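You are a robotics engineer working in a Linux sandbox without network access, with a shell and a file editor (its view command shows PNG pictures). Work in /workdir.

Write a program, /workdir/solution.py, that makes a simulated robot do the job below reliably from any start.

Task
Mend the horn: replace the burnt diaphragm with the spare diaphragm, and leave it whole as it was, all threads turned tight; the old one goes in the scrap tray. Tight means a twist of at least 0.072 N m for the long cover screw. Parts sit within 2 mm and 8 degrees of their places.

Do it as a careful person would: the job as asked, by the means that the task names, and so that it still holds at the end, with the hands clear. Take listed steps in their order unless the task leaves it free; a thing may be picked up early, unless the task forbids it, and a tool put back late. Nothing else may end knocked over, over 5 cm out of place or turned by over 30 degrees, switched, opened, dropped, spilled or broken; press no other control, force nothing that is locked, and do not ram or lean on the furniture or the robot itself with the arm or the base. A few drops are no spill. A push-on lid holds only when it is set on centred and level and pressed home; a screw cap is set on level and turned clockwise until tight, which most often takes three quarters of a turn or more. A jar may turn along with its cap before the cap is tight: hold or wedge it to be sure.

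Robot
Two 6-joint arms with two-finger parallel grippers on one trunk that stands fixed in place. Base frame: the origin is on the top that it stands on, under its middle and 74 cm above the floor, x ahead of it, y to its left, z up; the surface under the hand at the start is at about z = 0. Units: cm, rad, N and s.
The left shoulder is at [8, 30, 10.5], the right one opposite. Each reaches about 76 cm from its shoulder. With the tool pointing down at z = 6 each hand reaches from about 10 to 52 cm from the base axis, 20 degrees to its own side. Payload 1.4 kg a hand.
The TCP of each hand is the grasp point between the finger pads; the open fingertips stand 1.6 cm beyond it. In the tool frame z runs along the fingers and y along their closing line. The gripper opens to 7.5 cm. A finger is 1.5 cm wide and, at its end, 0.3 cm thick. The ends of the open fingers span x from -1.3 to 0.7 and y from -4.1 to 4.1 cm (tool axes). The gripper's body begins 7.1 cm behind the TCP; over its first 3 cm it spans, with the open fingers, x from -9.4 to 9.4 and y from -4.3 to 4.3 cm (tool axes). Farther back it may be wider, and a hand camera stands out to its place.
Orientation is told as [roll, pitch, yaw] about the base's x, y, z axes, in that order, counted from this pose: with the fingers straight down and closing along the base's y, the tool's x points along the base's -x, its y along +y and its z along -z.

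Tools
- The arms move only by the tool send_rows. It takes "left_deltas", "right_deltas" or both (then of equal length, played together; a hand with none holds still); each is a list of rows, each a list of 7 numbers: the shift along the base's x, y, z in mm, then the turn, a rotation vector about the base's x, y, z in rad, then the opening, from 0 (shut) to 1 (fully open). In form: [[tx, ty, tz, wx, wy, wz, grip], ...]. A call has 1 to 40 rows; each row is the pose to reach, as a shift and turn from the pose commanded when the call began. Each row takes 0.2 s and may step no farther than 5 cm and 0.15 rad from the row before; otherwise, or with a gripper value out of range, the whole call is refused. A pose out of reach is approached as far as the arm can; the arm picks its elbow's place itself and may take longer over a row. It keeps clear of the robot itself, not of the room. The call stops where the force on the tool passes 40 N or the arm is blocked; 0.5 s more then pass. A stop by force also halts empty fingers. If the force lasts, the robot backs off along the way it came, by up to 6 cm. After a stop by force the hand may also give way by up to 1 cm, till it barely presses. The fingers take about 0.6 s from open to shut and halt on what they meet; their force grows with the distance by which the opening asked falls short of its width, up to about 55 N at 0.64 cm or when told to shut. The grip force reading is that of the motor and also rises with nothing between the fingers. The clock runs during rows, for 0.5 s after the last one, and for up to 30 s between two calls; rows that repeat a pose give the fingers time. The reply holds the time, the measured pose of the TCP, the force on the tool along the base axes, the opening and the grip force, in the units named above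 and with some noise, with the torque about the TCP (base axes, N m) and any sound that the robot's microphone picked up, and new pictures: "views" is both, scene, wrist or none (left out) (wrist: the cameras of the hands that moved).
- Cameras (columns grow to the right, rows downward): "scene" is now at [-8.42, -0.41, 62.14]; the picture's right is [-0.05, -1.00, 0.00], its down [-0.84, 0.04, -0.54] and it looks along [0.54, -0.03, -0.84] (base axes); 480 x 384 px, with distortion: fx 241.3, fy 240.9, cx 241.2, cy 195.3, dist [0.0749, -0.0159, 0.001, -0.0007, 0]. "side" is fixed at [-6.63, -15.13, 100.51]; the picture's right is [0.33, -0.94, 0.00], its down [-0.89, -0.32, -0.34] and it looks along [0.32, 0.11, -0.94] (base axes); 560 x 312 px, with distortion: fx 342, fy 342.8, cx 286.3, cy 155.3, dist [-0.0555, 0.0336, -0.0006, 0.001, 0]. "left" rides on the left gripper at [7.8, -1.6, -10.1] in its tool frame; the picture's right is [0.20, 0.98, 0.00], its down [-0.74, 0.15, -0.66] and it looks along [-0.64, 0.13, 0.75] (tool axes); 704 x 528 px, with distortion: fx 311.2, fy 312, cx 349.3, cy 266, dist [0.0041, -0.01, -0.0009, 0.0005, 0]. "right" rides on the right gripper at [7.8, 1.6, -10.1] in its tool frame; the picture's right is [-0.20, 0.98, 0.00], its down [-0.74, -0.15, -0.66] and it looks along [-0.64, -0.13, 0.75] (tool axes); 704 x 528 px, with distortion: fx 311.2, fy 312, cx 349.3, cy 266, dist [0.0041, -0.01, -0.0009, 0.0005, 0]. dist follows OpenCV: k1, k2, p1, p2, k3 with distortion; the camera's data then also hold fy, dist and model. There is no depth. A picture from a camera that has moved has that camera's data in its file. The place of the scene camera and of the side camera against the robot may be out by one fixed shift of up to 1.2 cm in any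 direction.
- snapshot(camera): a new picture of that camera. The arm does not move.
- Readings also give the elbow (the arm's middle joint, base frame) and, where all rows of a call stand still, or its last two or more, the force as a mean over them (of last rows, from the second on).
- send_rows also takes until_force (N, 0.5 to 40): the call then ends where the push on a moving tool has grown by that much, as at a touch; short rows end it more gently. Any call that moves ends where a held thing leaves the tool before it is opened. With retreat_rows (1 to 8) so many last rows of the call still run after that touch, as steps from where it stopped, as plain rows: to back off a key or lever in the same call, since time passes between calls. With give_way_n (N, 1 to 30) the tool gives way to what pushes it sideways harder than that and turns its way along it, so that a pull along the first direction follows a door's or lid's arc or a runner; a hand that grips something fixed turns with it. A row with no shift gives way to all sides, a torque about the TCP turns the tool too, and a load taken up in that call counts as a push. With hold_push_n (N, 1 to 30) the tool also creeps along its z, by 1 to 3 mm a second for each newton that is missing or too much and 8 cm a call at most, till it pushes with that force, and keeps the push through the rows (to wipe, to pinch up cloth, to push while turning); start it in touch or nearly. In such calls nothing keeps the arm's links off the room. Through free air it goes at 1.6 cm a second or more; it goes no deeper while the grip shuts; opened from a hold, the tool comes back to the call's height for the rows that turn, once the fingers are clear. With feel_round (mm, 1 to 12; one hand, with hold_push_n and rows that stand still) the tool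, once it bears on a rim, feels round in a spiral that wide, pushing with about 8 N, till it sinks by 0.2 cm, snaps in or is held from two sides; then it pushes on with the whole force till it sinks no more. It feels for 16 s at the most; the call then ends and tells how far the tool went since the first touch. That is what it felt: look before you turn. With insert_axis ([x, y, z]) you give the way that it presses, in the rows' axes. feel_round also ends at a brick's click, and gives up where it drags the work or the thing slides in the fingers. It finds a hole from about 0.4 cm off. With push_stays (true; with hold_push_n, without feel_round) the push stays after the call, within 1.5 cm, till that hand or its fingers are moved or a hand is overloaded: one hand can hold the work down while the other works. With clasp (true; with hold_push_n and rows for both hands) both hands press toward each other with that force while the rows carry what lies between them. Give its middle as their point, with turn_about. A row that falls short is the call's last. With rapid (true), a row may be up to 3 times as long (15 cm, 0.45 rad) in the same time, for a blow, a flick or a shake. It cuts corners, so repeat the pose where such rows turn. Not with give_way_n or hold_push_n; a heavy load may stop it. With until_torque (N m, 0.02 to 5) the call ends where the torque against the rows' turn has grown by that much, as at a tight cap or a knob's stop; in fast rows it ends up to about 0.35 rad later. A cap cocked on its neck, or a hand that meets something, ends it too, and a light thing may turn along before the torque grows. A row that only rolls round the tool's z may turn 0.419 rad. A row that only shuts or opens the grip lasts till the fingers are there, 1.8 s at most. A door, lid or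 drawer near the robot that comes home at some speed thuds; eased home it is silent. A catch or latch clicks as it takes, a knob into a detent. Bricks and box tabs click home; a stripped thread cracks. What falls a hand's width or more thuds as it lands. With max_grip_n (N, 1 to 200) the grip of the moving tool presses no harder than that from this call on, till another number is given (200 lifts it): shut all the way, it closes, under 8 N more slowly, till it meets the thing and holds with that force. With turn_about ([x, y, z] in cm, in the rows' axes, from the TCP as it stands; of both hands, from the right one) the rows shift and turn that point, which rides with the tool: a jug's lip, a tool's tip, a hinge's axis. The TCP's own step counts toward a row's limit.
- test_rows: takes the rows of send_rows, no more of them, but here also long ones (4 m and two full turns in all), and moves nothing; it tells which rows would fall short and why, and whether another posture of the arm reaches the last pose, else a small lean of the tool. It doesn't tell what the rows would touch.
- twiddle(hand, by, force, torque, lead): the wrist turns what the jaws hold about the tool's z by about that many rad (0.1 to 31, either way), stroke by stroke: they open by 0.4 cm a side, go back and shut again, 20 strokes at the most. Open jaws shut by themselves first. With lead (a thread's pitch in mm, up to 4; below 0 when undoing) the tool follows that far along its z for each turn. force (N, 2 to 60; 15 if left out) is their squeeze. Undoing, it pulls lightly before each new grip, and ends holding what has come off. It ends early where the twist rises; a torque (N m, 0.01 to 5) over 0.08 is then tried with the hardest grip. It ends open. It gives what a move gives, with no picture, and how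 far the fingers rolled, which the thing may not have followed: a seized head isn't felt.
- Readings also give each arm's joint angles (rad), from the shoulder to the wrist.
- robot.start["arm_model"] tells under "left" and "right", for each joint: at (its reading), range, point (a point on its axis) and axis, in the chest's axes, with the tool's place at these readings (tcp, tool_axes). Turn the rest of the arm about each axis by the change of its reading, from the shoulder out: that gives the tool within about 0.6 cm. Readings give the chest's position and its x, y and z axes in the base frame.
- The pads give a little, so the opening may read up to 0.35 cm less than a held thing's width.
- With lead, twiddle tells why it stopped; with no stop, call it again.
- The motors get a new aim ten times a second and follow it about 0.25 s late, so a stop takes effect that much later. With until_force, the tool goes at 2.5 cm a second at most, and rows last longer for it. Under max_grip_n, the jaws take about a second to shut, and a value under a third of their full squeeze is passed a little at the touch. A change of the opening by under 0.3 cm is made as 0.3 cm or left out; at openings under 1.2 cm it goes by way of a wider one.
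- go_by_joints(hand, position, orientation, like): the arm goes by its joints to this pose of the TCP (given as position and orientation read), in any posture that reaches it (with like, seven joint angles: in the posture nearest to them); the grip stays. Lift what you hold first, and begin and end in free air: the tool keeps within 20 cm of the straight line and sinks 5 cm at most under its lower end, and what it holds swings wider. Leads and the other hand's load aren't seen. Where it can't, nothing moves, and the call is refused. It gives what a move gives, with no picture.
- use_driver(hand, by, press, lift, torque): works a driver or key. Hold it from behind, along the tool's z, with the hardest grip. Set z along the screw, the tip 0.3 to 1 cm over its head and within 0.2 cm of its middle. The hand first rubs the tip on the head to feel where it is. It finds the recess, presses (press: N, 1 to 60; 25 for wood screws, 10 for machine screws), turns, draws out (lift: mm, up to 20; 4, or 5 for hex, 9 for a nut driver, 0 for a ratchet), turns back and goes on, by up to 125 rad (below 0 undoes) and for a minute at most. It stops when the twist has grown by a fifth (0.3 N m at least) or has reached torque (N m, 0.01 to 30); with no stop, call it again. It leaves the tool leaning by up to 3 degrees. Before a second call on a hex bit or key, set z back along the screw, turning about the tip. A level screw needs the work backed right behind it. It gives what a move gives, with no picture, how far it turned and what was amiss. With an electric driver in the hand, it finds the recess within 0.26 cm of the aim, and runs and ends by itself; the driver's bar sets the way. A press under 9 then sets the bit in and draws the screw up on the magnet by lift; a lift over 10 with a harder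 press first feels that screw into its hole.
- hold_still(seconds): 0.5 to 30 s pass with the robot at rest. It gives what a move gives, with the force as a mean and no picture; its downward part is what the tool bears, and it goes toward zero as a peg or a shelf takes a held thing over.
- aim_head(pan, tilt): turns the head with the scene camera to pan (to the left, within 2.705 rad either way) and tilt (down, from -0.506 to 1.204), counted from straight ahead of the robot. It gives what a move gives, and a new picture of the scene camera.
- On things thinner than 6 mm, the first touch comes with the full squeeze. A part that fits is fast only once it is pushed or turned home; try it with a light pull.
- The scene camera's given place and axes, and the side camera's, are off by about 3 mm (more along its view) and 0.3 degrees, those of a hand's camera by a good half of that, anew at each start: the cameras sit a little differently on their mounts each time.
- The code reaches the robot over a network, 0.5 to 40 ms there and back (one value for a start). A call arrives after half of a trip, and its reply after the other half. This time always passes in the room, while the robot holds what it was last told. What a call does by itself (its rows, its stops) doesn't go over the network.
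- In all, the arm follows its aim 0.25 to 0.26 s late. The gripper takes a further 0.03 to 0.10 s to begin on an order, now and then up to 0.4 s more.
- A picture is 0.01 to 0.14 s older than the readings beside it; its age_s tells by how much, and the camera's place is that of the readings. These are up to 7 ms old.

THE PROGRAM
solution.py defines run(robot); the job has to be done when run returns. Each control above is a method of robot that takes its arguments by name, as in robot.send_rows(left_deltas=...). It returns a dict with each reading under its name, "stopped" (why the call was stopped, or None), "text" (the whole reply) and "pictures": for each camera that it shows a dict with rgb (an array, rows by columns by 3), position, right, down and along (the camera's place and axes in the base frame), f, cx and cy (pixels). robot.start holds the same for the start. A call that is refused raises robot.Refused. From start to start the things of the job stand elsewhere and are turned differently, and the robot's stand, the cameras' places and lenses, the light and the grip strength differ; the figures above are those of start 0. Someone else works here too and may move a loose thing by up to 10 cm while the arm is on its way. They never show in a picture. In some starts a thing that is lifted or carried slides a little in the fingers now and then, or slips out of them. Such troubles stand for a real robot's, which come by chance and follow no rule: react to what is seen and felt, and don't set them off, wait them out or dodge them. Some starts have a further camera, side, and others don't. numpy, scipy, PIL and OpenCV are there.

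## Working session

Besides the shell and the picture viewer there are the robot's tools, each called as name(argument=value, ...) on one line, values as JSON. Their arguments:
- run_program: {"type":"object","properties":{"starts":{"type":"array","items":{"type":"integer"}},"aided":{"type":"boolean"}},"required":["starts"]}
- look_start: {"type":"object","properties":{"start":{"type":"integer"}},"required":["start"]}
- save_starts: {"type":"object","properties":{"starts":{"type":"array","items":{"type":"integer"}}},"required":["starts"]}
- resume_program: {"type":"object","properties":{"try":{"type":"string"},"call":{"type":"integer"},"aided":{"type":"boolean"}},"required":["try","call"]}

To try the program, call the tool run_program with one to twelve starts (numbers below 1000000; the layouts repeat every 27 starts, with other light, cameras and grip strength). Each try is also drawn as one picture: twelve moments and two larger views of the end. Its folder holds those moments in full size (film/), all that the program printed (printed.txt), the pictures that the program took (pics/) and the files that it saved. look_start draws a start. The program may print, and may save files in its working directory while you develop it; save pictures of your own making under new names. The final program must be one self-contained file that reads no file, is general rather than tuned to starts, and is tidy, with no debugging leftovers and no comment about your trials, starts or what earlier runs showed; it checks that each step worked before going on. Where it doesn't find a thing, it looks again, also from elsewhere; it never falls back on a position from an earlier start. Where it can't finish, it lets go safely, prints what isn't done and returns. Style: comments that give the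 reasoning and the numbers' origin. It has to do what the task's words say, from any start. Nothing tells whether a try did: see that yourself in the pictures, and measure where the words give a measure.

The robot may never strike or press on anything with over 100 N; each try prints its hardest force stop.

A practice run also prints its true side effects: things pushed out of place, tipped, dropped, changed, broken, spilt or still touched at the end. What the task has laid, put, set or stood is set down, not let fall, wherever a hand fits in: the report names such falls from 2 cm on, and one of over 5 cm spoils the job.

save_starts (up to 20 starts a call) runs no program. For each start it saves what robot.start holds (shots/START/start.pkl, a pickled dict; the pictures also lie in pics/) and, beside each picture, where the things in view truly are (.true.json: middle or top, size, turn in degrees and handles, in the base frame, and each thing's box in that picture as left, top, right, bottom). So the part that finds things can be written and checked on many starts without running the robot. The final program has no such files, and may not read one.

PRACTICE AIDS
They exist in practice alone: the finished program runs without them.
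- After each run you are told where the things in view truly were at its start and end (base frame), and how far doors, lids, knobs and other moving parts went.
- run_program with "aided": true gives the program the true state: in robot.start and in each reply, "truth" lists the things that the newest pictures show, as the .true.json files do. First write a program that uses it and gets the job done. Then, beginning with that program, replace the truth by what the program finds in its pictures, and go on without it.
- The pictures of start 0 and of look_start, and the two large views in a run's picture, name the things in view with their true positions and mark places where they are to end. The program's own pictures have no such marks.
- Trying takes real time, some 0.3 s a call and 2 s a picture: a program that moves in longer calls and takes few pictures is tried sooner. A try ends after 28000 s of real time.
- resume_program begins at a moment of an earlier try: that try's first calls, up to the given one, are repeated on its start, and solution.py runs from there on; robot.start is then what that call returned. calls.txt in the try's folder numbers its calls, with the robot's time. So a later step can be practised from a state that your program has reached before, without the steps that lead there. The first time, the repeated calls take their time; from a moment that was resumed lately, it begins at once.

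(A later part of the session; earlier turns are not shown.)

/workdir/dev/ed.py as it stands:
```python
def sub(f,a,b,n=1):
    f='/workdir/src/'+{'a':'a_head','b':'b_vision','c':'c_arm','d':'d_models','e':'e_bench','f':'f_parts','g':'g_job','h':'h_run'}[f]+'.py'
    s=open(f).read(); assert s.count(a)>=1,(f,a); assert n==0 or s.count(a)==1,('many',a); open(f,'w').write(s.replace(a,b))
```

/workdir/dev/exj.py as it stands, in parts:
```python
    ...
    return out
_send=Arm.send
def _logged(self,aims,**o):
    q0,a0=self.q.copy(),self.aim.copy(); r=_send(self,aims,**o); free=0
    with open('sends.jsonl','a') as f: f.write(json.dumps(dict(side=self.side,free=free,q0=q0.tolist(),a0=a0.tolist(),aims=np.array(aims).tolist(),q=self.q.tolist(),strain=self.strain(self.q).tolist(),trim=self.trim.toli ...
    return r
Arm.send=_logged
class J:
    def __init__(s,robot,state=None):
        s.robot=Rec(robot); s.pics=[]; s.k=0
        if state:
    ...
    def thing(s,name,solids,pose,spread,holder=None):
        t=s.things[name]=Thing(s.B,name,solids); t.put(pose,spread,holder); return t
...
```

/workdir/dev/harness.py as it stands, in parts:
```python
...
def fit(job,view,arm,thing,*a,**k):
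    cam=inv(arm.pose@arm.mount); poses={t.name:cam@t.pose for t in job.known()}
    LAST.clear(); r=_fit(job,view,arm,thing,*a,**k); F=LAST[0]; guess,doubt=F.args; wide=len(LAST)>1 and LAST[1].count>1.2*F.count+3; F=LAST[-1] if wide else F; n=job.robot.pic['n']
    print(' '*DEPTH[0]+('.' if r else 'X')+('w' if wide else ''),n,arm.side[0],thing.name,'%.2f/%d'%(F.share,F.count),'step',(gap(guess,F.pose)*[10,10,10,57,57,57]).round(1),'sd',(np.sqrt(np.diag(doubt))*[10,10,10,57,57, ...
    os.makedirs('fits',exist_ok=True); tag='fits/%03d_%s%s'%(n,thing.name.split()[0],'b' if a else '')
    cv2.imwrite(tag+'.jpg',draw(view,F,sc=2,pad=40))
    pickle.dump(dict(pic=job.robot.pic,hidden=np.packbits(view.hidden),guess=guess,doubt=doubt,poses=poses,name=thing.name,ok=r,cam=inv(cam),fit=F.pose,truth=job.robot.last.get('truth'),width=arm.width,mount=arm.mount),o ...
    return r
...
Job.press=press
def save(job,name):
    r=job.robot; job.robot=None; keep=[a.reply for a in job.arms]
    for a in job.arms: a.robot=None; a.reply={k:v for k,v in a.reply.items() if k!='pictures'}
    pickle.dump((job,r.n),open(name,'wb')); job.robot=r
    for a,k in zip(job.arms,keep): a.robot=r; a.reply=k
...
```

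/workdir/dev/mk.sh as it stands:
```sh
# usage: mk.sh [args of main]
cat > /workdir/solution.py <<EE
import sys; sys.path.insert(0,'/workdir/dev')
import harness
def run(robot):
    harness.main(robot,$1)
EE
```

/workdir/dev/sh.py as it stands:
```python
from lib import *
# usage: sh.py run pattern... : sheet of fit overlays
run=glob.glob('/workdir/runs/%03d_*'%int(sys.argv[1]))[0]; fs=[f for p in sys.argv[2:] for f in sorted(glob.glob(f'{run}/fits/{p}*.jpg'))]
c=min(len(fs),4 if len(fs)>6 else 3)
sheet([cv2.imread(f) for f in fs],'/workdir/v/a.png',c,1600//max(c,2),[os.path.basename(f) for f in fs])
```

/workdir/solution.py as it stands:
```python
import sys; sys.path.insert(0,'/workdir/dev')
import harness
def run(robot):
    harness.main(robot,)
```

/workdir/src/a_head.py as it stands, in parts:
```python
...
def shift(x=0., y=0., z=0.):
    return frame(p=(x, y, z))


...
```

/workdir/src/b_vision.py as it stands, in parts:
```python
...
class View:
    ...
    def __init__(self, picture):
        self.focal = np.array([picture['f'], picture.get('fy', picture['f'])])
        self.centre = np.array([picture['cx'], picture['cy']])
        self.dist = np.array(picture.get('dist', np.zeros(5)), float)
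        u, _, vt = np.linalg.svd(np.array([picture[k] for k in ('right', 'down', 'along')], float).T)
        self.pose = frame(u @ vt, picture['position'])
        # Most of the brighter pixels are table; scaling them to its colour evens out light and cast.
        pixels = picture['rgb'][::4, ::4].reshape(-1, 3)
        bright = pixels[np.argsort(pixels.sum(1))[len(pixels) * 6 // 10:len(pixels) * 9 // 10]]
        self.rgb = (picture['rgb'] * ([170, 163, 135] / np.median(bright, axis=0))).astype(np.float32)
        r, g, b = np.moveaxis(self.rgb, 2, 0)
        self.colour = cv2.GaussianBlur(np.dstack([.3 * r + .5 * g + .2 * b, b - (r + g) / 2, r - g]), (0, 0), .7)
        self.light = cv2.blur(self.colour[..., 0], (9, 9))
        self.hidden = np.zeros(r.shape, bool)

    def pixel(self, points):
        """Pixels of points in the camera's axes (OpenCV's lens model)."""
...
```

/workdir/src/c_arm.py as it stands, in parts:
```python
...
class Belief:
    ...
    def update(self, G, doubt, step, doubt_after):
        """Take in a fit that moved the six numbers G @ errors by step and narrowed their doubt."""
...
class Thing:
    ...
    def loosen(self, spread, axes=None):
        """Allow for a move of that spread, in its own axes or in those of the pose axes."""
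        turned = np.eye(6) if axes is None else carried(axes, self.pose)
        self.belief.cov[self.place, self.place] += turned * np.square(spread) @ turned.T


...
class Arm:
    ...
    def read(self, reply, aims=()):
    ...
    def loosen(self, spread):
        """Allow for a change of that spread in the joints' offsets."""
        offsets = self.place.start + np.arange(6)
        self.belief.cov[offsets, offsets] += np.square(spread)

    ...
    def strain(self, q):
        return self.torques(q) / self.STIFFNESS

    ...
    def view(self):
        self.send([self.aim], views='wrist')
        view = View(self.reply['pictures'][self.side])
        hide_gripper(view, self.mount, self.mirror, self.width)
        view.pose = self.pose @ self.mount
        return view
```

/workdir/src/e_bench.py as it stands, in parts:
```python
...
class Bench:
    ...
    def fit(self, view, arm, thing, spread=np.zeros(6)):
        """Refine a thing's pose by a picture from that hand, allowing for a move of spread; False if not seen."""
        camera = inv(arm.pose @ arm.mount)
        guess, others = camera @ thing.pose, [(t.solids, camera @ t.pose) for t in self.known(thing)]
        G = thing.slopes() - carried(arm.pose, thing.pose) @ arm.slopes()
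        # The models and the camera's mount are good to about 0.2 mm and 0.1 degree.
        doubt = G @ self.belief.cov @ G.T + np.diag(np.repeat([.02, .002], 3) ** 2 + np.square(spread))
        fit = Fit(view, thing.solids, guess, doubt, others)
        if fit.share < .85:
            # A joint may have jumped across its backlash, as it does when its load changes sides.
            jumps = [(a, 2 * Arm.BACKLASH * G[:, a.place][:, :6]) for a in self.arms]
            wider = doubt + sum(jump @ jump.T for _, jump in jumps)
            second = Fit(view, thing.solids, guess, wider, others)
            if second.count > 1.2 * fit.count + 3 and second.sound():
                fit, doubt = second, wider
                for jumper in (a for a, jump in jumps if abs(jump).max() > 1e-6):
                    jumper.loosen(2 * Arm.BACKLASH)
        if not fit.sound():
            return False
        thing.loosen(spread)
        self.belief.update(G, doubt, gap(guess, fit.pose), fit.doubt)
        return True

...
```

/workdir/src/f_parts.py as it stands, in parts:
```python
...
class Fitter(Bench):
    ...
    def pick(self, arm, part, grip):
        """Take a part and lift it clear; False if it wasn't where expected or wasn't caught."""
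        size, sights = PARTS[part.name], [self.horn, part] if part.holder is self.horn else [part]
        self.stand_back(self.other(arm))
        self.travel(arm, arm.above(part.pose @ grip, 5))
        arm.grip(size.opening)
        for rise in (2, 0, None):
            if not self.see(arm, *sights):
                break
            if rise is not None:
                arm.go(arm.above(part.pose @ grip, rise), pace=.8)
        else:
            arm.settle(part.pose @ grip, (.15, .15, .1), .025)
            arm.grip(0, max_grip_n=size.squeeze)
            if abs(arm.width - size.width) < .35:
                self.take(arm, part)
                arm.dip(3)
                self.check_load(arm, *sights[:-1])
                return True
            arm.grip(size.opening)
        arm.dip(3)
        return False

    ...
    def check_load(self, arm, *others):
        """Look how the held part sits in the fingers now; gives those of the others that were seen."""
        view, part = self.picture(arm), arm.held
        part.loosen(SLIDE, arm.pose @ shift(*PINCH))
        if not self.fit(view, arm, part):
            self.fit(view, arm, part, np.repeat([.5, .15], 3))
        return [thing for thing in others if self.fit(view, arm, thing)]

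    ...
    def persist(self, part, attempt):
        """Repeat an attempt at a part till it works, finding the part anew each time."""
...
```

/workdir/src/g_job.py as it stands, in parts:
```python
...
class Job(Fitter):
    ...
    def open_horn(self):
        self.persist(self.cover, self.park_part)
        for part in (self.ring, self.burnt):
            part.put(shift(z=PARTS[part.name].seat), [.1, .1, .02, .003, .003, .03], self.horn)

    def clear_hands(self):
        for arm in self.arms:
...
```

```bash
cd /workdir && awk '/STEP 4/,/STEP 6/' runs/026_start0/printed.txt | cut -c1-180 | head -110; grep -E "run_driver|aim_driver\(" runs/026_start0/printed.txt | cut -c1-80
```

```text
=== STEP 4 take off the cover call 154 t 230.4 real 276
> park_part(cover) #154 t230
 = waiting_place(cover, (left)) (left,[-0.42  0.53  4.44],[31.48 35.18  0.  ]) 
 > pick(left, cover, [-0.42  0.53  4.44]) #154 t230
  = left.grip(5.40) None at [36.36 -9.28 17.18] w 5.40 F [-3.0, 3.7, -1.6] calls 1
  . 157 l horn 1.00/34 step [ 0.7 -0.7  1.5 -0.2 -0.2 -0. ] sd [1.7 1.7 2.4 0.3 0.3 0.2] ERR [-8.6 -0.2 -0.6] mm yaw -1 tilt 0
  . 157 l cover 0.93/51 step [ 0.1  0.1  0.5 -0.1  0.   0. ] sd [0.5 0.5 0.7 0.2 0.2 0.6] ERR [-7.8 -0.4 -0. ] mm yaw -1 tilt 0
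  . 159 l horn 0.98/90 step [-1.4 -1.1 -0.1  0.   0.1 -0.2] sd [0.5 0.5 0.6 0.2 0.2 0.2] ERR [-8.9 -0.6 -0.6] mm yaw -1 tilt 0
  X 159 l cover 0.41/24 step [-0.4 -0.3 -0.1  0.  -0.  -0.1] sd [0.4 0.4 0.4 0.2 0.2 0.4] ERR [-7.9 -0.6 -0. ] mm yaw -1 tilt 0
  . 161 l horn 0.99/134 step [-1.5 -1.   0.2  0.1  0.  -0.2] sd [0.6 0.5 0.6 0.2 0.2 0.2] ERR [-8.8 -1.  -0.6] mm yaw -1 tilt 0
  X 161 l cover 0.24/12 step [-0.5 -0.2 -0.1  0.  -0.  -0.1] sd [0.4 0.4 0.4 0.2 0.2 0.4] ERR [-7.7 -0.9 -0.1] mm yaw -1 tilt 0
  = left.settle([36.59 -9.55 12.24], (0.15,0.15,0.10), 0.03) True at [36.5  -9.46 12.18] w 5.40 F [-0.6, 3.1, -0.2] calls 0
  = left.grip(0) None at [36.6  -9.55 12.19] w 3.92 F [-2.2, 2.6, 0.2] calls 1
  = left.dip(3) 0.05 at [36.24 -9.15 15.02] w 3.92 F [-0.7, -0.8, -1.7] calls 3
  . 166 l cover 0.59/40 step [ 0.1  0.4  0.  -0.1 -0.1  0.3] sd [1.5 1.7 1.4 1.8 1.6 1.8] ERR [-7.6 -0.3  1. ] mm yaw -0 tilt 2
  . 166 l horn 0.95/91 step [ 0.8 -0.1  1.3 -0.1 -0.  -0. ] sd [0.4 0.4 0.6 0.1 0.1 0.2] ERR [-9.1 -1.1 -0.6] mm yaw -1 tilt 0
 < pick True
 > set_down(left, [31.48 35.18  0.  ]) #166 t248
  . 168 l cover 0.97/91 step [ 1.3 -3.   0.  -4.5 -2.   0.7] sd [1.1 1.3 1.3 1.5 1.2 0.7] ERR [-7.6  6.1 -3.3] mm yaw 3 tilt 16
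  = left.dip(-1.17) -0.03 at [30.8  34.9   4.36] w 3.92 F [-1.9, 0.4, -1.0] calls 3
  = left.grip(5.40) None at [30.8  34.9   4.37] w 5.40 F [-0.8, 0.5, -0.8] calls 1
  = left.dip(3.50) 0.02 at [31.75 35.08  8.14] w 5.40 F [-0.2, -0.7, -1.4] calls 3
  . 177 l cover 0.71/60 step [ 1.6  1.9 -3.2  0.5  0.2 -0.9] sd [4.5 4.7 2.5 0.5 0.4 1.8] ERR [-6.5  7.2 -0. ] mm yaw 0 tilt 0
  = left.grip(7.50) None at [31.94 35.07  8.56] w 7.51 F [1.3, 1.0, 0.2] calls 1
< park_part True
=== STEP 5 take out the ring call 178 t 268.5 real 352
> park_part(ring) #178 t268
 = waiting_place(ring, (left)) (left,[-0.42  0.53  2.24],[25.05 -7.42  0.  ]) 
 > pick(left, ring, [-0.42  0.53  2.24]) #178 t268
  = left.grip(7.50) None at [36.26 -9.53 16.4 ] w 7.51 F [-2.2, 3.2, -2.0] calls 1
  . 181 l horn 0.84/64 step [-1.1 -2.5  2.  -0.2 -0.2 -0.3] sd [3.  2.7 3.1 0.4 0.3 0.4] ERR [-9.5 -1.3 -0.5] mm yaw -1 tilt 0
  X 181 l ring 0.24/47 step [ 0.3 -0.3 -0.1  0.1  0.1  0. ] sd [1.1 1.1 0.4 0.2 0.2 1.7] ERR [-81.1 -85.3  87.4] mm yaw 21 tilt 6
  . 183 l horn 0.92/106 step [ 1.1  0.9 -0.1  0.   0.   0.1] sd [0.5 0.5 0.6 0.2 0.1 0.2] ERR [-9.4 -1.2 -0.5] mm yaw -1 tilt 0
  X 183 l ring 0.27/52 step [-0.6 -0.1 -0.  -0.  -0.1 -0. ] sd [1.  1.  0.4 0.2 0.2 1.7] ERR [-81.  -85.2  87.5] mm yaw 21 tilt 6
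  . 185 l horn 0.94/169 step [ 1.3  1.1 -0.   0.   0.1  0.2] sd [0.4 0.4 0.5 0.1 0.1 0.2] ERR [-9.1 -1.  -0.5] mm yaw -1 tilt 0
  X 185 l ring 0.30/58 step [ 0.5  0.4 -0.1  0.   0.   0. ] sd [1.  1.  0.4 0.2 0.2 1.7] ERR [-80.8 -85.1  87.5] mm yaw 21 tilt 6
  = left.settle([36.52 -9.58 11.24], (0.15,0.15,0.10), 0.03) True at [36.53 -9.61 11.27] w 7.51 F [-4.8, 6.6, -3.5] calls 1
  = left.grip(0) None at [36.62 -9.59 11.34] w 0.03 F [-2.4, 3.2, -1.5] calls 1
  = left.grip(7.50) None at [36.61 -9.56 11.39] w 7.48 F [-1.8, 2.7, -1.4] calls 1
  = left.dip(3) 0.01 at [36.73 -9.56 14.84] w 7.48 F [1.9, -3.5, 1.2] calls 3
 < pick False
< park_part False
> inspect(horn, left) #191 t295
 . 193 l horn 0.99/225 step [ 0.1  0.5 -0.4  0.1  0.1  0.1] sd [0.8 0.9 1.6 0.2 0.2 0.2] ERR [-9.1 -1.  -0.5] mm yaw -1 tilt 0
> park_part(ring) #193 t298
 = waiting_place(ring, (left)) (left,[-0.42  0.53  2.24],[25.05 -7.42  0.  ]) 
 > pick(left, ring, [-0.42  0.53  2.24]) #193 t298
  = left.grip(7.50) None at [36.48 -9.48 16.65] w 7.48 F [-2.4, 3.2, -1.7] calls 1
  . 196 l horn 0.98/50 step [ 0.8  0.3  0.3 -0.1 -0.   0.1] sd [0.7 0.8 1.4 0.2 0.2 0.1] ERR [-9.3 -1.1 -0.5] mm yaw -1 tilt 0
  .w 196 l ring 0.76/93 step [ 0.3  0.3 -8.5  0.7  0.6  0.1] sd [1.  1.  0.4 0.2 0.2 1.7] ERR [-80.4 -85.7  87.4] mm yaw 21 tilt 6
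  .w 198 l horn 0.97/174 step [ 0.4 -2.8  8.3 -0.7 -0.5 -0.2] sd [1.1 1.1 0.8 0.2 0.2 0.3] ERR [-9.3 -1.1 -0.5] mm yaw -1 tilt 0
  X 198 l ring 0.29/48 step [-0.3  0.2 -0.1 -0.1 -0.  -0. ] sd [0.9 0.8 0.4 0.2 0.2 1.7] ERR [-80.1 -86.   87.4] mm yaw 21 tilt 6
  . 200 l horn 0.98/166 step [-0.5 -0.3  0.4  0.1 -0.  -0.1] sd [0.6 0.5 0.5 0.2 0.2 0.2] ERR [-9.3 -1.2 -0.5] mm yaw -1 tilt 0
  X 200 l ring 0.32/63 step [-0.   0.2 -0.   0.1  0.   0. ] sd [0.9 0.8 0.3 0.2 0.2 1.7] ERR [-80.1 -86.   87.4] mm yaw 21 tilt 6
  = left.settle([36.59 -9.67 11.23], (0.15,0.15,0.10), 0.03) True at [36.68 -9.76 11.31] w 7.48 F [-2.5, 3.2, -1.0] calls 1
  = left.grip(0) None at [36.7  -9.75 11.32] w 0.00 F [-1.6, 1.0, -0.8] calls 1
  = left.grip(7.50) None at [36.7  -9.75 11.32] w 7.48 F [-1.1, 2.0, -0.1] calls 1
  = left.dip(3) 0.07 at [36.62 -9.65 14.34] w 7.48 F [2.3, -2.3, 0.5] calls 3
 < pick False
< park_part False
> inspect(horn, left) #206 t321
 . 208 l horn 0.99/227 step [ 0.8  0.7 -0.1  0.  -0.   0.1] sd [0.7 0.9 1.6 0.2 0.2 0.2] ERR [-9.2 -1.2 -0.6] mm yaw -1 tilt 0
> park_part(ring) #208 t324
 = waiting_place(ring, (left)) (left,[-0.42  0.53  2.24],[25.05 -7.42  0.  ]) 
 > pick(left, ring, [-0.42  0.53  2.24]) #208 t324
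  = left.grip(7.50) None at [36.64 -9.67 16.51] w 7.48 F [-3.1, 2.5, -1.6] calls 1
  . 211 l horn 0.98/44 step [ 0.3  0.3 -0.1 -0.   0.   0. ] sd [0.8 0.9 1.4 0.2 0.2 0.2] ERR [-9.3 -1.2 -0.6] mm yaw -1 tilt 0
  X 211 l ring 0.34/60 step [-0.1  0.6 -0.2  0.   0.   0. ] sd [0.9 0.9 0.4 0.2 0.2 1.7] ERR [-80.  -86.   87.4] mm yaw 21 tilt 6
  . 213 l horn 0.97/116 step [ 0.1 -0.1  0.1 -0.   0.  -0.1] sd [0.4 0.4 0.6 0.1 0.1 0.1] ERR [-9.2 -1.2 -0.6] mm yaw -1 tilt 0
  X 213 l ring 0.32/62 step [-0.2  0.3 -0.   0.  -0.   0. ] sd [0.9 0.8 0.4 0.2 0.2 1.7] ERR [-80.  -86.   87.4] mm yaw 21 tilt 6
  . 215 l horn 0.98/161 step [-0.6 -0.5 -0.1  0.1  0.  -0.1] sd [0.4 0.4 0.5 0.1 0.1 0.1] ERR [-9.3 -1.3 -0.6] mm yaw -1 tilt 0
  X 215 l ring 0.40/78 step [-0.1  0.3 -0.   0.1  0.   0. ] sd [0.9 0.8 0.3 0.2 0.2 1.7] ERR [-80.  -86.1  87.4] mm yaw 21 tilt 6
  = left.settle([36.6  -9.67 11.23], (0.15,0.15,0.10), 0.03) True at [36.65 -9.64 11.18] w 7.48 F [-1.3, 1.5, -1.6] calls 2
  = left.grip(0) None at [36.46 -9.43 10.9 ] w 3.86 F [-1.1, 1.5, 1.4] calls 1
  = left.grip(7.50) None at [36.49 -9.46 10.96] w 7.45 F [-0.9, 1.4, -0.2] calls 1
  = left.dip(3) -0.02 at [36.49 -9.55 13.99] w 7.45 F [2.1, -2.6, 0.2] calls 2
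 < pick False
< park_part False
> inspect(horn, left) #221 t345
 . 223 l horn 0.99/223 step [-0.   0.2 -0.3  0.1 -0.   0. ] sd [0.7 0.9 1.6 0.2 0.2 0.1] ERR [-9.3 -1.3 -0.6] mm yaw -1 tilt 0
> park_part(ring) #223 t348
 = waiting_place(ring, (left)) (left,[-0.42  0.53  2.24],[25.05 -7.42  0.  ]) 
 > pick(left, ring, [-0.42  0.53  2.24]) #223 t348
  = left.grip(7.50) None at [36.57 -9.53 16.36] w 7.45 F [-2.5, 1.5, -0.9] calls 1
  . 226 l horn 0.98/53 step [ 0.9  0.4  0.5 -0.1 -0.   0. ] sd [0.7 0.8 1.4 0.2 0.2 0.1] ERR [-9.4 -1.4 -0.6] mm yaw -1 tilt 0
  X 226 l ring 0.38/73 step [-0.4  0.  -0.1 -0.  -0.  -0. ] sd [0.9 0.8 0.4 0.2 0.2 1.7] ERR [-80.1 -86.2  87.4] mm yaw 21 tilt 6
  . 228 l horn 0.98/123 step [-0.2 -0.3 -0.2  0.   0.  -0. ] sd [0.4 0.4 0.6 0.1 0.1 0.1] ERR [-9.4 -1.4 -0.6] mm yaw -1 tilt 0
  .w 228 l ring 0.75/89 step [-1.3  0.4 -8.3  0.7  0.6 -0.1] sd [0.9 0.8 0.4 0.2 0.2 1.7] ERR [-80.  -86.4  87.3] mm yaw 21 tilt 6
  .w 230 l horn 0.96/175 step [ 1.9 -2.3  8.4 -0.7 -0.6  0.1] sd [1.1 1.  0.7 0.2 0.2 0.3] ERR [-9.4 -1.5 -0.6] mm yaw -1 tilt 0
  X 230 l ring 0.32/63 step [-0.5 -0.1  0.2 -0.   0.  -0. ] sd [0.8 0.8 0.4 0.2 0.2 1.7] ERR [-80.  -86.6  87.3] mm yaw 21 tilt 6
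  = left.settle([36.61 -9.72 11.22], (0.15,0.15,0.10), 0.03) True at [36.62 -9.83 11.2 ] w 7.45 F [-2.9, 3.2, -1.0] calls 1
  = left.grip(0) None at [36.79 -9.89 11.29] w 0.00 F [1.2, 0.4, -0.9] calls 1
  = left.grip(7.50) None at [36.79 -9.88 11.28] w 7.51 F [0.7, -1.0, 2.0] calls 1
  = left.dip(3) -0.17 at [36.62 -9.71 14.36] w 7.51 F [4.1, -5.3, 0.8] calls 3
 < pick False
< park_part False
> inspect(horn, left) #236 t371
 . 238 l horn 0.99/222 step [ 0.2  0.5 -0.4  0.  -0.   0. ] sd [0.8 0.9 1.7 0.2 0.2 0.2] ERR [-9.4 -1.5 -0.6] mm yaw -1 tilt 0
> park_part(ring) #238 t373
 = waiting_place(ring, (left)) (left,[-0.42  0.53  2.24],[25.05 -7.42  0.  ]) 
 > pick(left, ring, [-0.42  0.53  2.24]) #238 t373
  = left.grip(7.50) None at [36.46 -9.41 16.23] w 7.51 F [-1.6, 3.2, -1.0] calls 1
  . 241 l horn 1.00/68 step [ 0.5  0.   0.4 -0.  -0.  -0. ] sd [0.7 0.8 1.3 0.2 0.2 0.2] ERR [-9.4 -1.5 -0.6] mm yaw -1 tilt 0
  .w 241 l ring 0.42/75 step [-2.5  1.1 -3.4  0.3  0.4 -0.1] sd [0.8 0.8 0.4 0.2 0.2 1.7] ERR [-80.1 -86.5  87.3] mm yaw 21 tilt 6
  .w 243 l horn 0.98/167 step [ 2.7 -1.6  3.  -0.4 -0.4  0. ] sd [1.  0.9 0.7 0.2 0.2 0.3] ERR [-9.4 -1.5 -0.6] mm yaw -1 tilt 0
  .w 243 l ring 0.54/83 step [-3.2  2.  -6.9  0.9  0.7 -0.1] sd [0.7 0.7 0.4 0.2 0.2 1.7] ERR [-80.4 -86.4  87.2] mm yaw 21 tilt 6
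  .w 245 l horn 0.97/175 step [ 4.2 -3.   6.3 -0.8 -0.7  0.1] sd [1.  0.9 0.6 0.2 0.2 0.3] ERR [-9.4 -1.5 -0.6] mm yaw -1 tilt 0
  .w 245 l ring 0.85/72 step [ 0.1  0.  -8.5  0.5  0.6  0. ] sd [0.7 0.7 0.4 0.2 0.2 1.7] ERR [-80.4 -86.6  87.2] mm yaw 21 tilt 6
  = left.settle([36.57 -9.72 11.21], (0.15,0.15,0.10), 0.03) True at [36.54 -9.73 11.13] w 7.51 F [0.8, -1.4, 0.8] calls 2
  = left.grip(0) None at [36.56 -9.75 11.19] w 5.43 F [0.1, 0.7, 0.4] calls 1
 > aim_driver(2, 11.45, (0,0)) #37 t90
 > run_driver(2, 10.70) #69 t128
 < run_driver 10.81
 > aim_driver(0, 11.45, (0,0)) #89 t148
 > run_driver(0, 10.70) #101 t166
 < run_driver 10.78
 > aim_driver(1, 11.45, (0,0)) #121 t187
 > run_driver(1, 10.70) #133 t205
 < run_driver 10.86
```

```bash
cd /workdir/dev && python sh.py 26 166_cover 168_cover 177_cover 181_ring 196_ring
```

```text
(no output)
```

View /workdir/v/a.png

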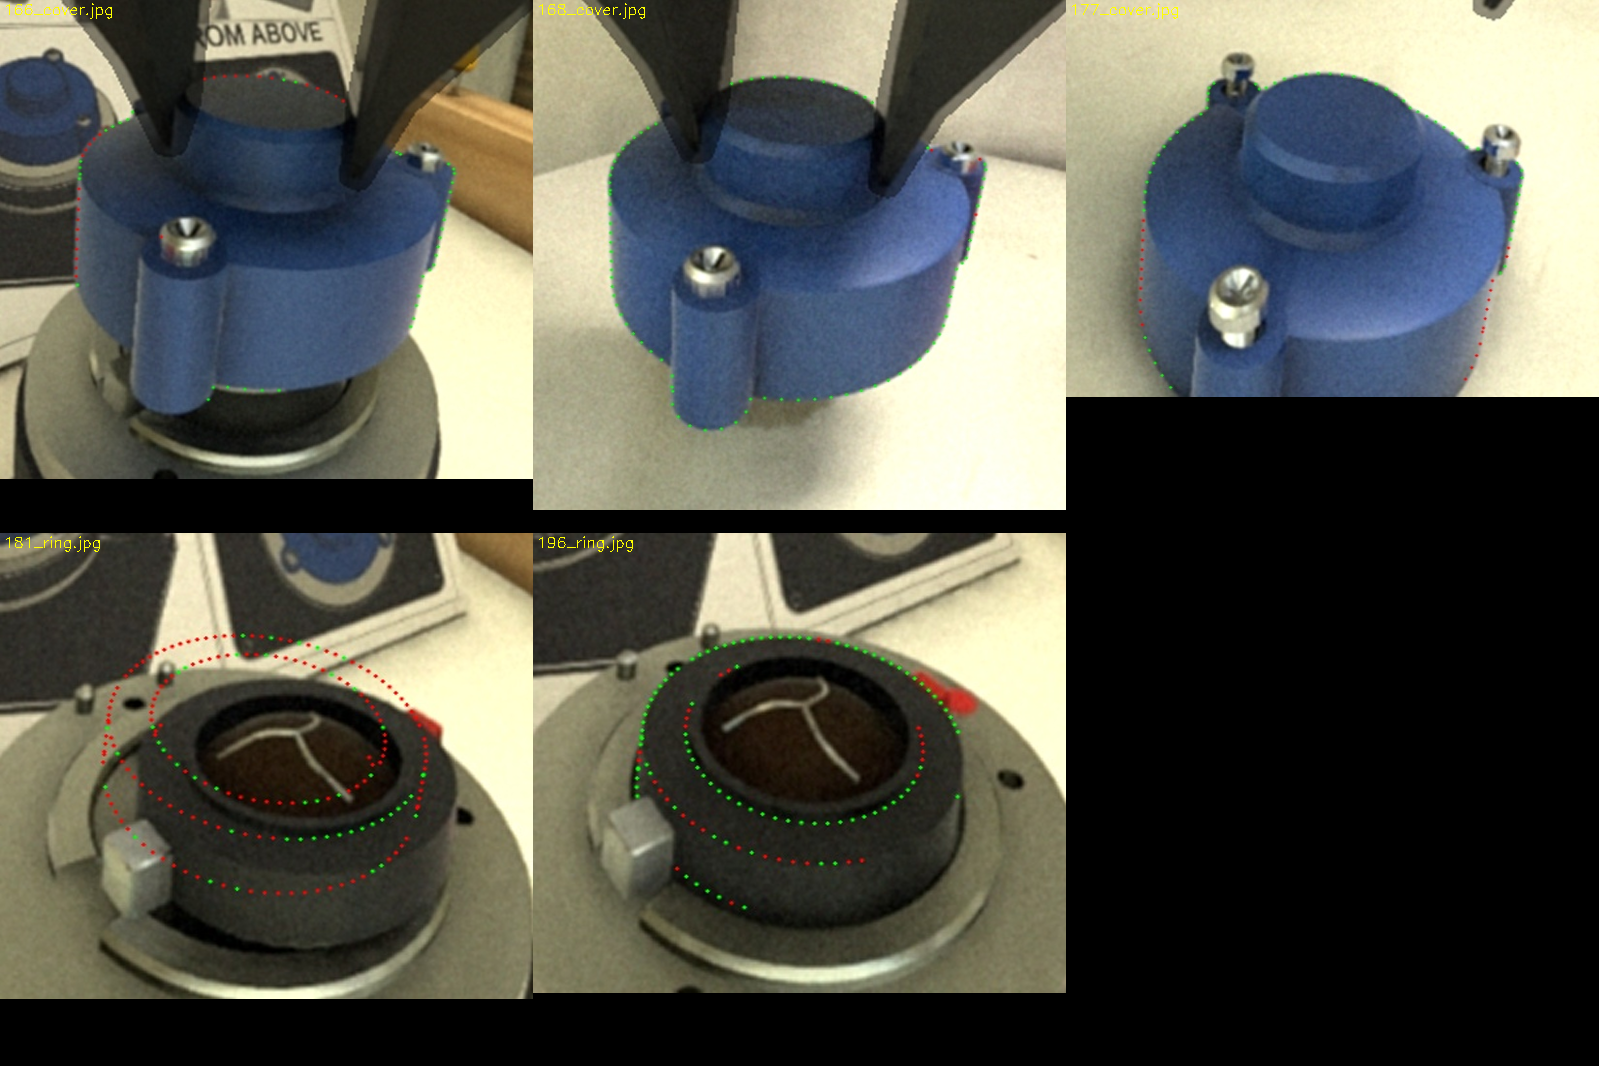

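```bash
cd /workdir/dev && python - <<'E'
from ed import sub
sub('g','''        self.persist(self.cover, self.park_part)
        for part in (self.ring, self.burnt):
            part.put(shift(z=PARTS[part.name].seat), [.1, .1, .02, .003, .003, .03], self.horn)
''','''        for part in (self.ring, self.burnt):
            part.put(shift(z=PARTS[part.name].seat), [.1, .1, .02, .003, .003, .03], self.horn)
        self.persist(self.cover, self.park_part)
''')
sub('f','''                arm.dip(3)
                self.check_load(arm, *sights[:-1])''','''                arm.dip(4.5 if part is self.cover else 3)
                self.check_load(arm, *sights[:-1])''')
sub('e','''            jumps = [(a, 2 * Arm.BACKLASH * G[:, a.place][:, :6]) for a in self.arms]
''','''            jumps = [(a, 2 * Arm.BACKLASH * G[:, a.place][:, :6]) for a in self.arms if a not in view.gauged]
''')
sub('e','''        if fit.share < .85:
''','''        unsure = [a for a in self.arms if a not in view.gauged and abs(G[:, a.place]).max() > 1e-6]
        if fit.share < .85 and unsure:
''')
sub('e','''            jumps = [(a, 2 * Arm.BACKLASH * G[:, a.place][:, :6]) for a in self.arms if a not in view.gauged]
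            wider = doubt + sum(jump @ jump.T for _, jump in jumps)
''','''            jumps = 2 * Arm.BACKLASH * np.hstack([G[:, a.place][:, :6] for a in unsure])
            wider = doubt + jumps @ jumps.T
''')
sub('e','''                for jumper in (a for a, jump in jumps if abs(jump).max() > 1e-6):
''','''                for jumper in unsure:
''')
sub('e','''        thing.loosen(spread)
        self.belief.update(''','''        view.gauged += unsure
        thing.loosen(spread)
        self.belief.update(''')
sub('b','''        self.hidden = np.zeros(r.shape, bool)
''','''        self.hidden = np.zeros(r.shape, bool)
        self.gauged = []        # the arms whose pose this picture has confirmed so far
''')
s=open('harness.py').read()
s=s.replace("def save(job,name):","""_send=Arm.send
def send(a,aims,**o):
    q0,a0,s0=a.q.copy(),a.aim.copy(),a.slack[0]
    try: return _send(a,aims,**o)
    finally:
        with open('sends.jsonl','a') as f: f.write(json.dumps(dict(n=a.robot.n,side=a.side,q0=q0.tolist(),a0=a0.tolist(),aims=np.array(aims).tolist(),q=a.q.tolist(),slack=a.slack[0],err=a.errors.tolist(),trim=a.trim.tolist(),strain=a.strain(a.q).tolist(),t=a.reply['t'],F=a.reply[a.side+'_ft_force'],w=a.width))+'\\n')
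Arm.send=send
def save(job,name):""")
open('harness.py','w').write(s)
E
bash mk.sh "'/workdir/runs/026_start0/s4.pkl',first=4"
```

```text
(no output)
```

resume_program(try="026_start0", call=154, aided=true)

```text
start 0: the program ran to its end; ended at 617 s after 245 calls; force stops 0; side effects: hn cover is still touched; hn drivers power is still touched; picture: runs/027_start0/film.png
truly, at the start (base frame, cm): spare diaphragm middle [18.2, -11.6, 0.8], turned 173.0 degrees; blue driver cover middle [38.2, -10.0, 9.8], turned -90.0 degrees; scrap top [38.8, 18.0, 0.4], turned -90.0 degrees; way bar (green end pushed in: it drives in; red: o middle [43.6, -42.7, 10.8], slid to -0.5 (shut -0.5, open 0.5); electric cross screwdriver middle [43.6, -43.1, 15.9], turned -13.0 degrees; electric cross screwdriver shaft middle [43.5, -43.2, 5.5], turned to 0.1 degrees (shut 0.0, open 360.0); scrap tray middle [38.8, 18.0, 1.5], turned -90.0 degrees; pink packing pad middle [28.3, -28.0, 0.4], turned -90.0 degrees; tool block middle [47.6, -44.2, 3.5], turned -13.0 degrees; cross screwdriver middle [51.6, -45.1, 10.1], turned -13.0 degrees; spirit bottle middle [23.3, -38.0, 4.1], turned -91.0 degrees; speaker horn middle [37.8, -10.0, 4.2], turned -90.0 degrees; leaflet middle [58.5, -14.1, 13.3], turned -89.0 degrees; screw block middle [26.8, 6.0, 1.3], turned -90.0 degrees
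truly, at the end (base frame, cm): spare diaphragm middle [36.5, -8.2, 8.6], turned -88.0 degrees; clamping ring middle [36.5, -8.3, 9.5], turned -88.0 degrees; blue driver cover middle [18.4, 43.4, 24.9], turned 6.0 degrees; long cover screw middle [18.1, 47.2, 24.6], turned 139.0 degrees; long cover screw middle [15.4, 40.8, 23.3], turned 61.0 degrees; long cover screw middle [22.4, 41.5, 24.3], turned 84.0 degrees; burnt diaphragm middle [38.8, 18.0, 1.2], turned -57.0 degrees; scrap top [38.8, 18.0, 0.4], turned -90.0 degrees; electric cross screwdriver middle [17.7, -41.8, 26.1], turned -45.0 degrees; way bar (green end pushed in: it drives in; red: o middle [17.9, -41.3, 21.0], slid to -0.5 (shut -0.5, open 0.5); electric cross screwdriver shaft middle [17.3, -41.5, 15.7], turned to 13468.8 degrees (shut 0.0, open 360.0); spirit bottle middle [23.3, -38.0, 4.1], turned -91.0 degrees; pink packing pad middle [28.3, -28.0, 0.4], turned -90.0 degrees; cross screwdriver middle [51.6, -45.1, 10.1], turned -13.0 degrees; tool block middle [47.6, -44.2, 3.5], turned -13.0 degrees; scrap tray middle [38.8, 18.0, 1.5], turned -90.0 degrees
truly, parts that move: way bar (green end pushed in: it drives in; red: o slides from -5 (shut) to 5 (open) mm: -5 at the start, -5 to -5 on the way, -5 at the end; electric cross screwdriver shaft turns from 0 (shut) to 360 (open) degrees: 0.1 at the start, 0.1 to 13468.8 on the way, 13468.8 at the end
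alse
> inspect(horn, left) #374 t568
 . 376 l horn 0.95/187 step [ 0.3  0.9 -0.1  0.  -0.   0. ] sd [0.8 0.9 1.5 0.2 0.2 0.2] ERR [-9.1 -2.2 -0.5] mm yaw -1 tilt 0
> install(cover) #376 t571
 > pick(left, cover, [-0.42  0.53  4.44]) #376 t571
  = left.grip(5.40) None at [36.45 -9.37 17.97] w 5.37 F [-1.9, 0.9, -0.5] calls 1
  X 379 l horn 1.00/16 step [-0.4 -0.2 -0.3  0.   0.  -0. ] sd [0.8 0.8 1.4 0.2 0.2 0.1] ERR [-9.1 -2.2 -0.5] mm yaw -1 tilt 0
  . 379 l cover 0.92/46 step [-0.1  1.3 -4.5  0.3 -0.2  0.8] sd [1.1 1.1 1.7 1.2 1.2 1.2] ERR [-9. -3.  3.] mm yaw -1 tilt 0
  . 381 l horn 0.99/82 step [ 0.5 -1.5  2.8 -0.3 -0.3 -0.1] sd [0.8 0.8 1.  0.2 0.2 0.2] ERR [-9.1 -2.3 -0.5] mm yaw -1 tilt 0
  X 381 l cover 0.33/20 step [ 0.3  0.3 -0.6  0.1  0.1  0.1] sd [0.5 0.5 0.6 0.5 0.6 0.6] ERR [-9.1 -2.6  1.3] mm yaw -1 tilt 0
  . 383 l horn 0.97/99 step [-0.2  0.1  0.1 -0.1 -0.  -0. ] sd [0.4 0.4 0.6 0.1 0.1 0.1] ERR [-9.1 -2.2 -0.5] mm yaw -1 tilt 0
  X 383 l cover 0.23/12 step [0.3 0.1 0.  0.  0.  0.1] sd [0.5 0.5 0.6 0.5 0.6 0.6] ERR [-9.  -2.6  1.2] mm yaw -1 tilt 0
  = left.settle([36.47 -9.61 12.37], (0.15,0.15,0.10), 0.03) True at [36.53 -9.67 12.37] w 5.37 F [0.6, 0.0, -0.3] calls 3
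  = left.grip(0) None at [36.52 -9.68 12.37] w 3.89 F [-0.2, -0.5, -0.1] calls 1
  = left.dip(4.50) -1.63 at [35.73 -8.54 17.36] w 3.89 F [-0.4, 1.2, -3.4] calls 2
  . 390 l cover 0.69/62 step [ 0.1 -0.2 -2.1 -1.  -0.6  1.5] sd [1.5 1.7 1.5 1.9 1.7 1.9] ERR [-8.7 -2.6  1. ] mm yaw 0 tilt 6
  Xw 390 l horn 0.12/10 step [ 6.8  3.   3.8 -0.2 -0.5  0.7] sd [0.4 0.4 0.8 0.2 0.1 0.1] ERR [  3.9 -19.2  -0.5] mm yaw -2 tilt 0
 < pick True
 > seat(cover) #390 t593
  . 392 l cover 0.70/59 step [ 0.1 -0.2 -0.1 -0.1 -0.2  0. ] sd [1.1 1.4 1.3 1.5 1.2 0.6] ERR [-7.6 -2.5  0.2] mm yaw -0 tilt 5
  X 392 l horn 0.06/5 step [ 0.3 -0.4  0.8 -0.1 -0.1 -0. ] sd [0.6 0.6 1.  0.2 0.2 0.1] ERR [  3.9 -19.2  -0.5] mm yaw -2 tilt 0
  > inspect(horn, left) #392 t596
   X 394 l horn 0.15/22 step [ 0.9 -2.1  4.1 -0.3 -0.4 -0.1] sd [1.3 1.1 1.7 0.2 0.2 0.2] ERR [  3.9 -19.2  -0.5] mm yaw -2 tilt 0
   = search(view, horn) False 
   X 396 l horn 0.27/43 step [-2.1  5.4 -8.   1.1  0.5 -0.1] sd [1.7 1.6 2.  0.3 0.2 0.3] ERR [  3.9 -19.2  -0.5] mm yaw -2 tilt 0
   = search(view, horn) False 
   > hunt(horn) #396 t605
    > overview() #396 t605
    = search(view, horn) False 
FAILED put on the cover GiveUp('the horn is nowhere to be seen')
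['main', '<lambda>', 'persist', 'install', 'seat', 'inspect', 'hunt']
```

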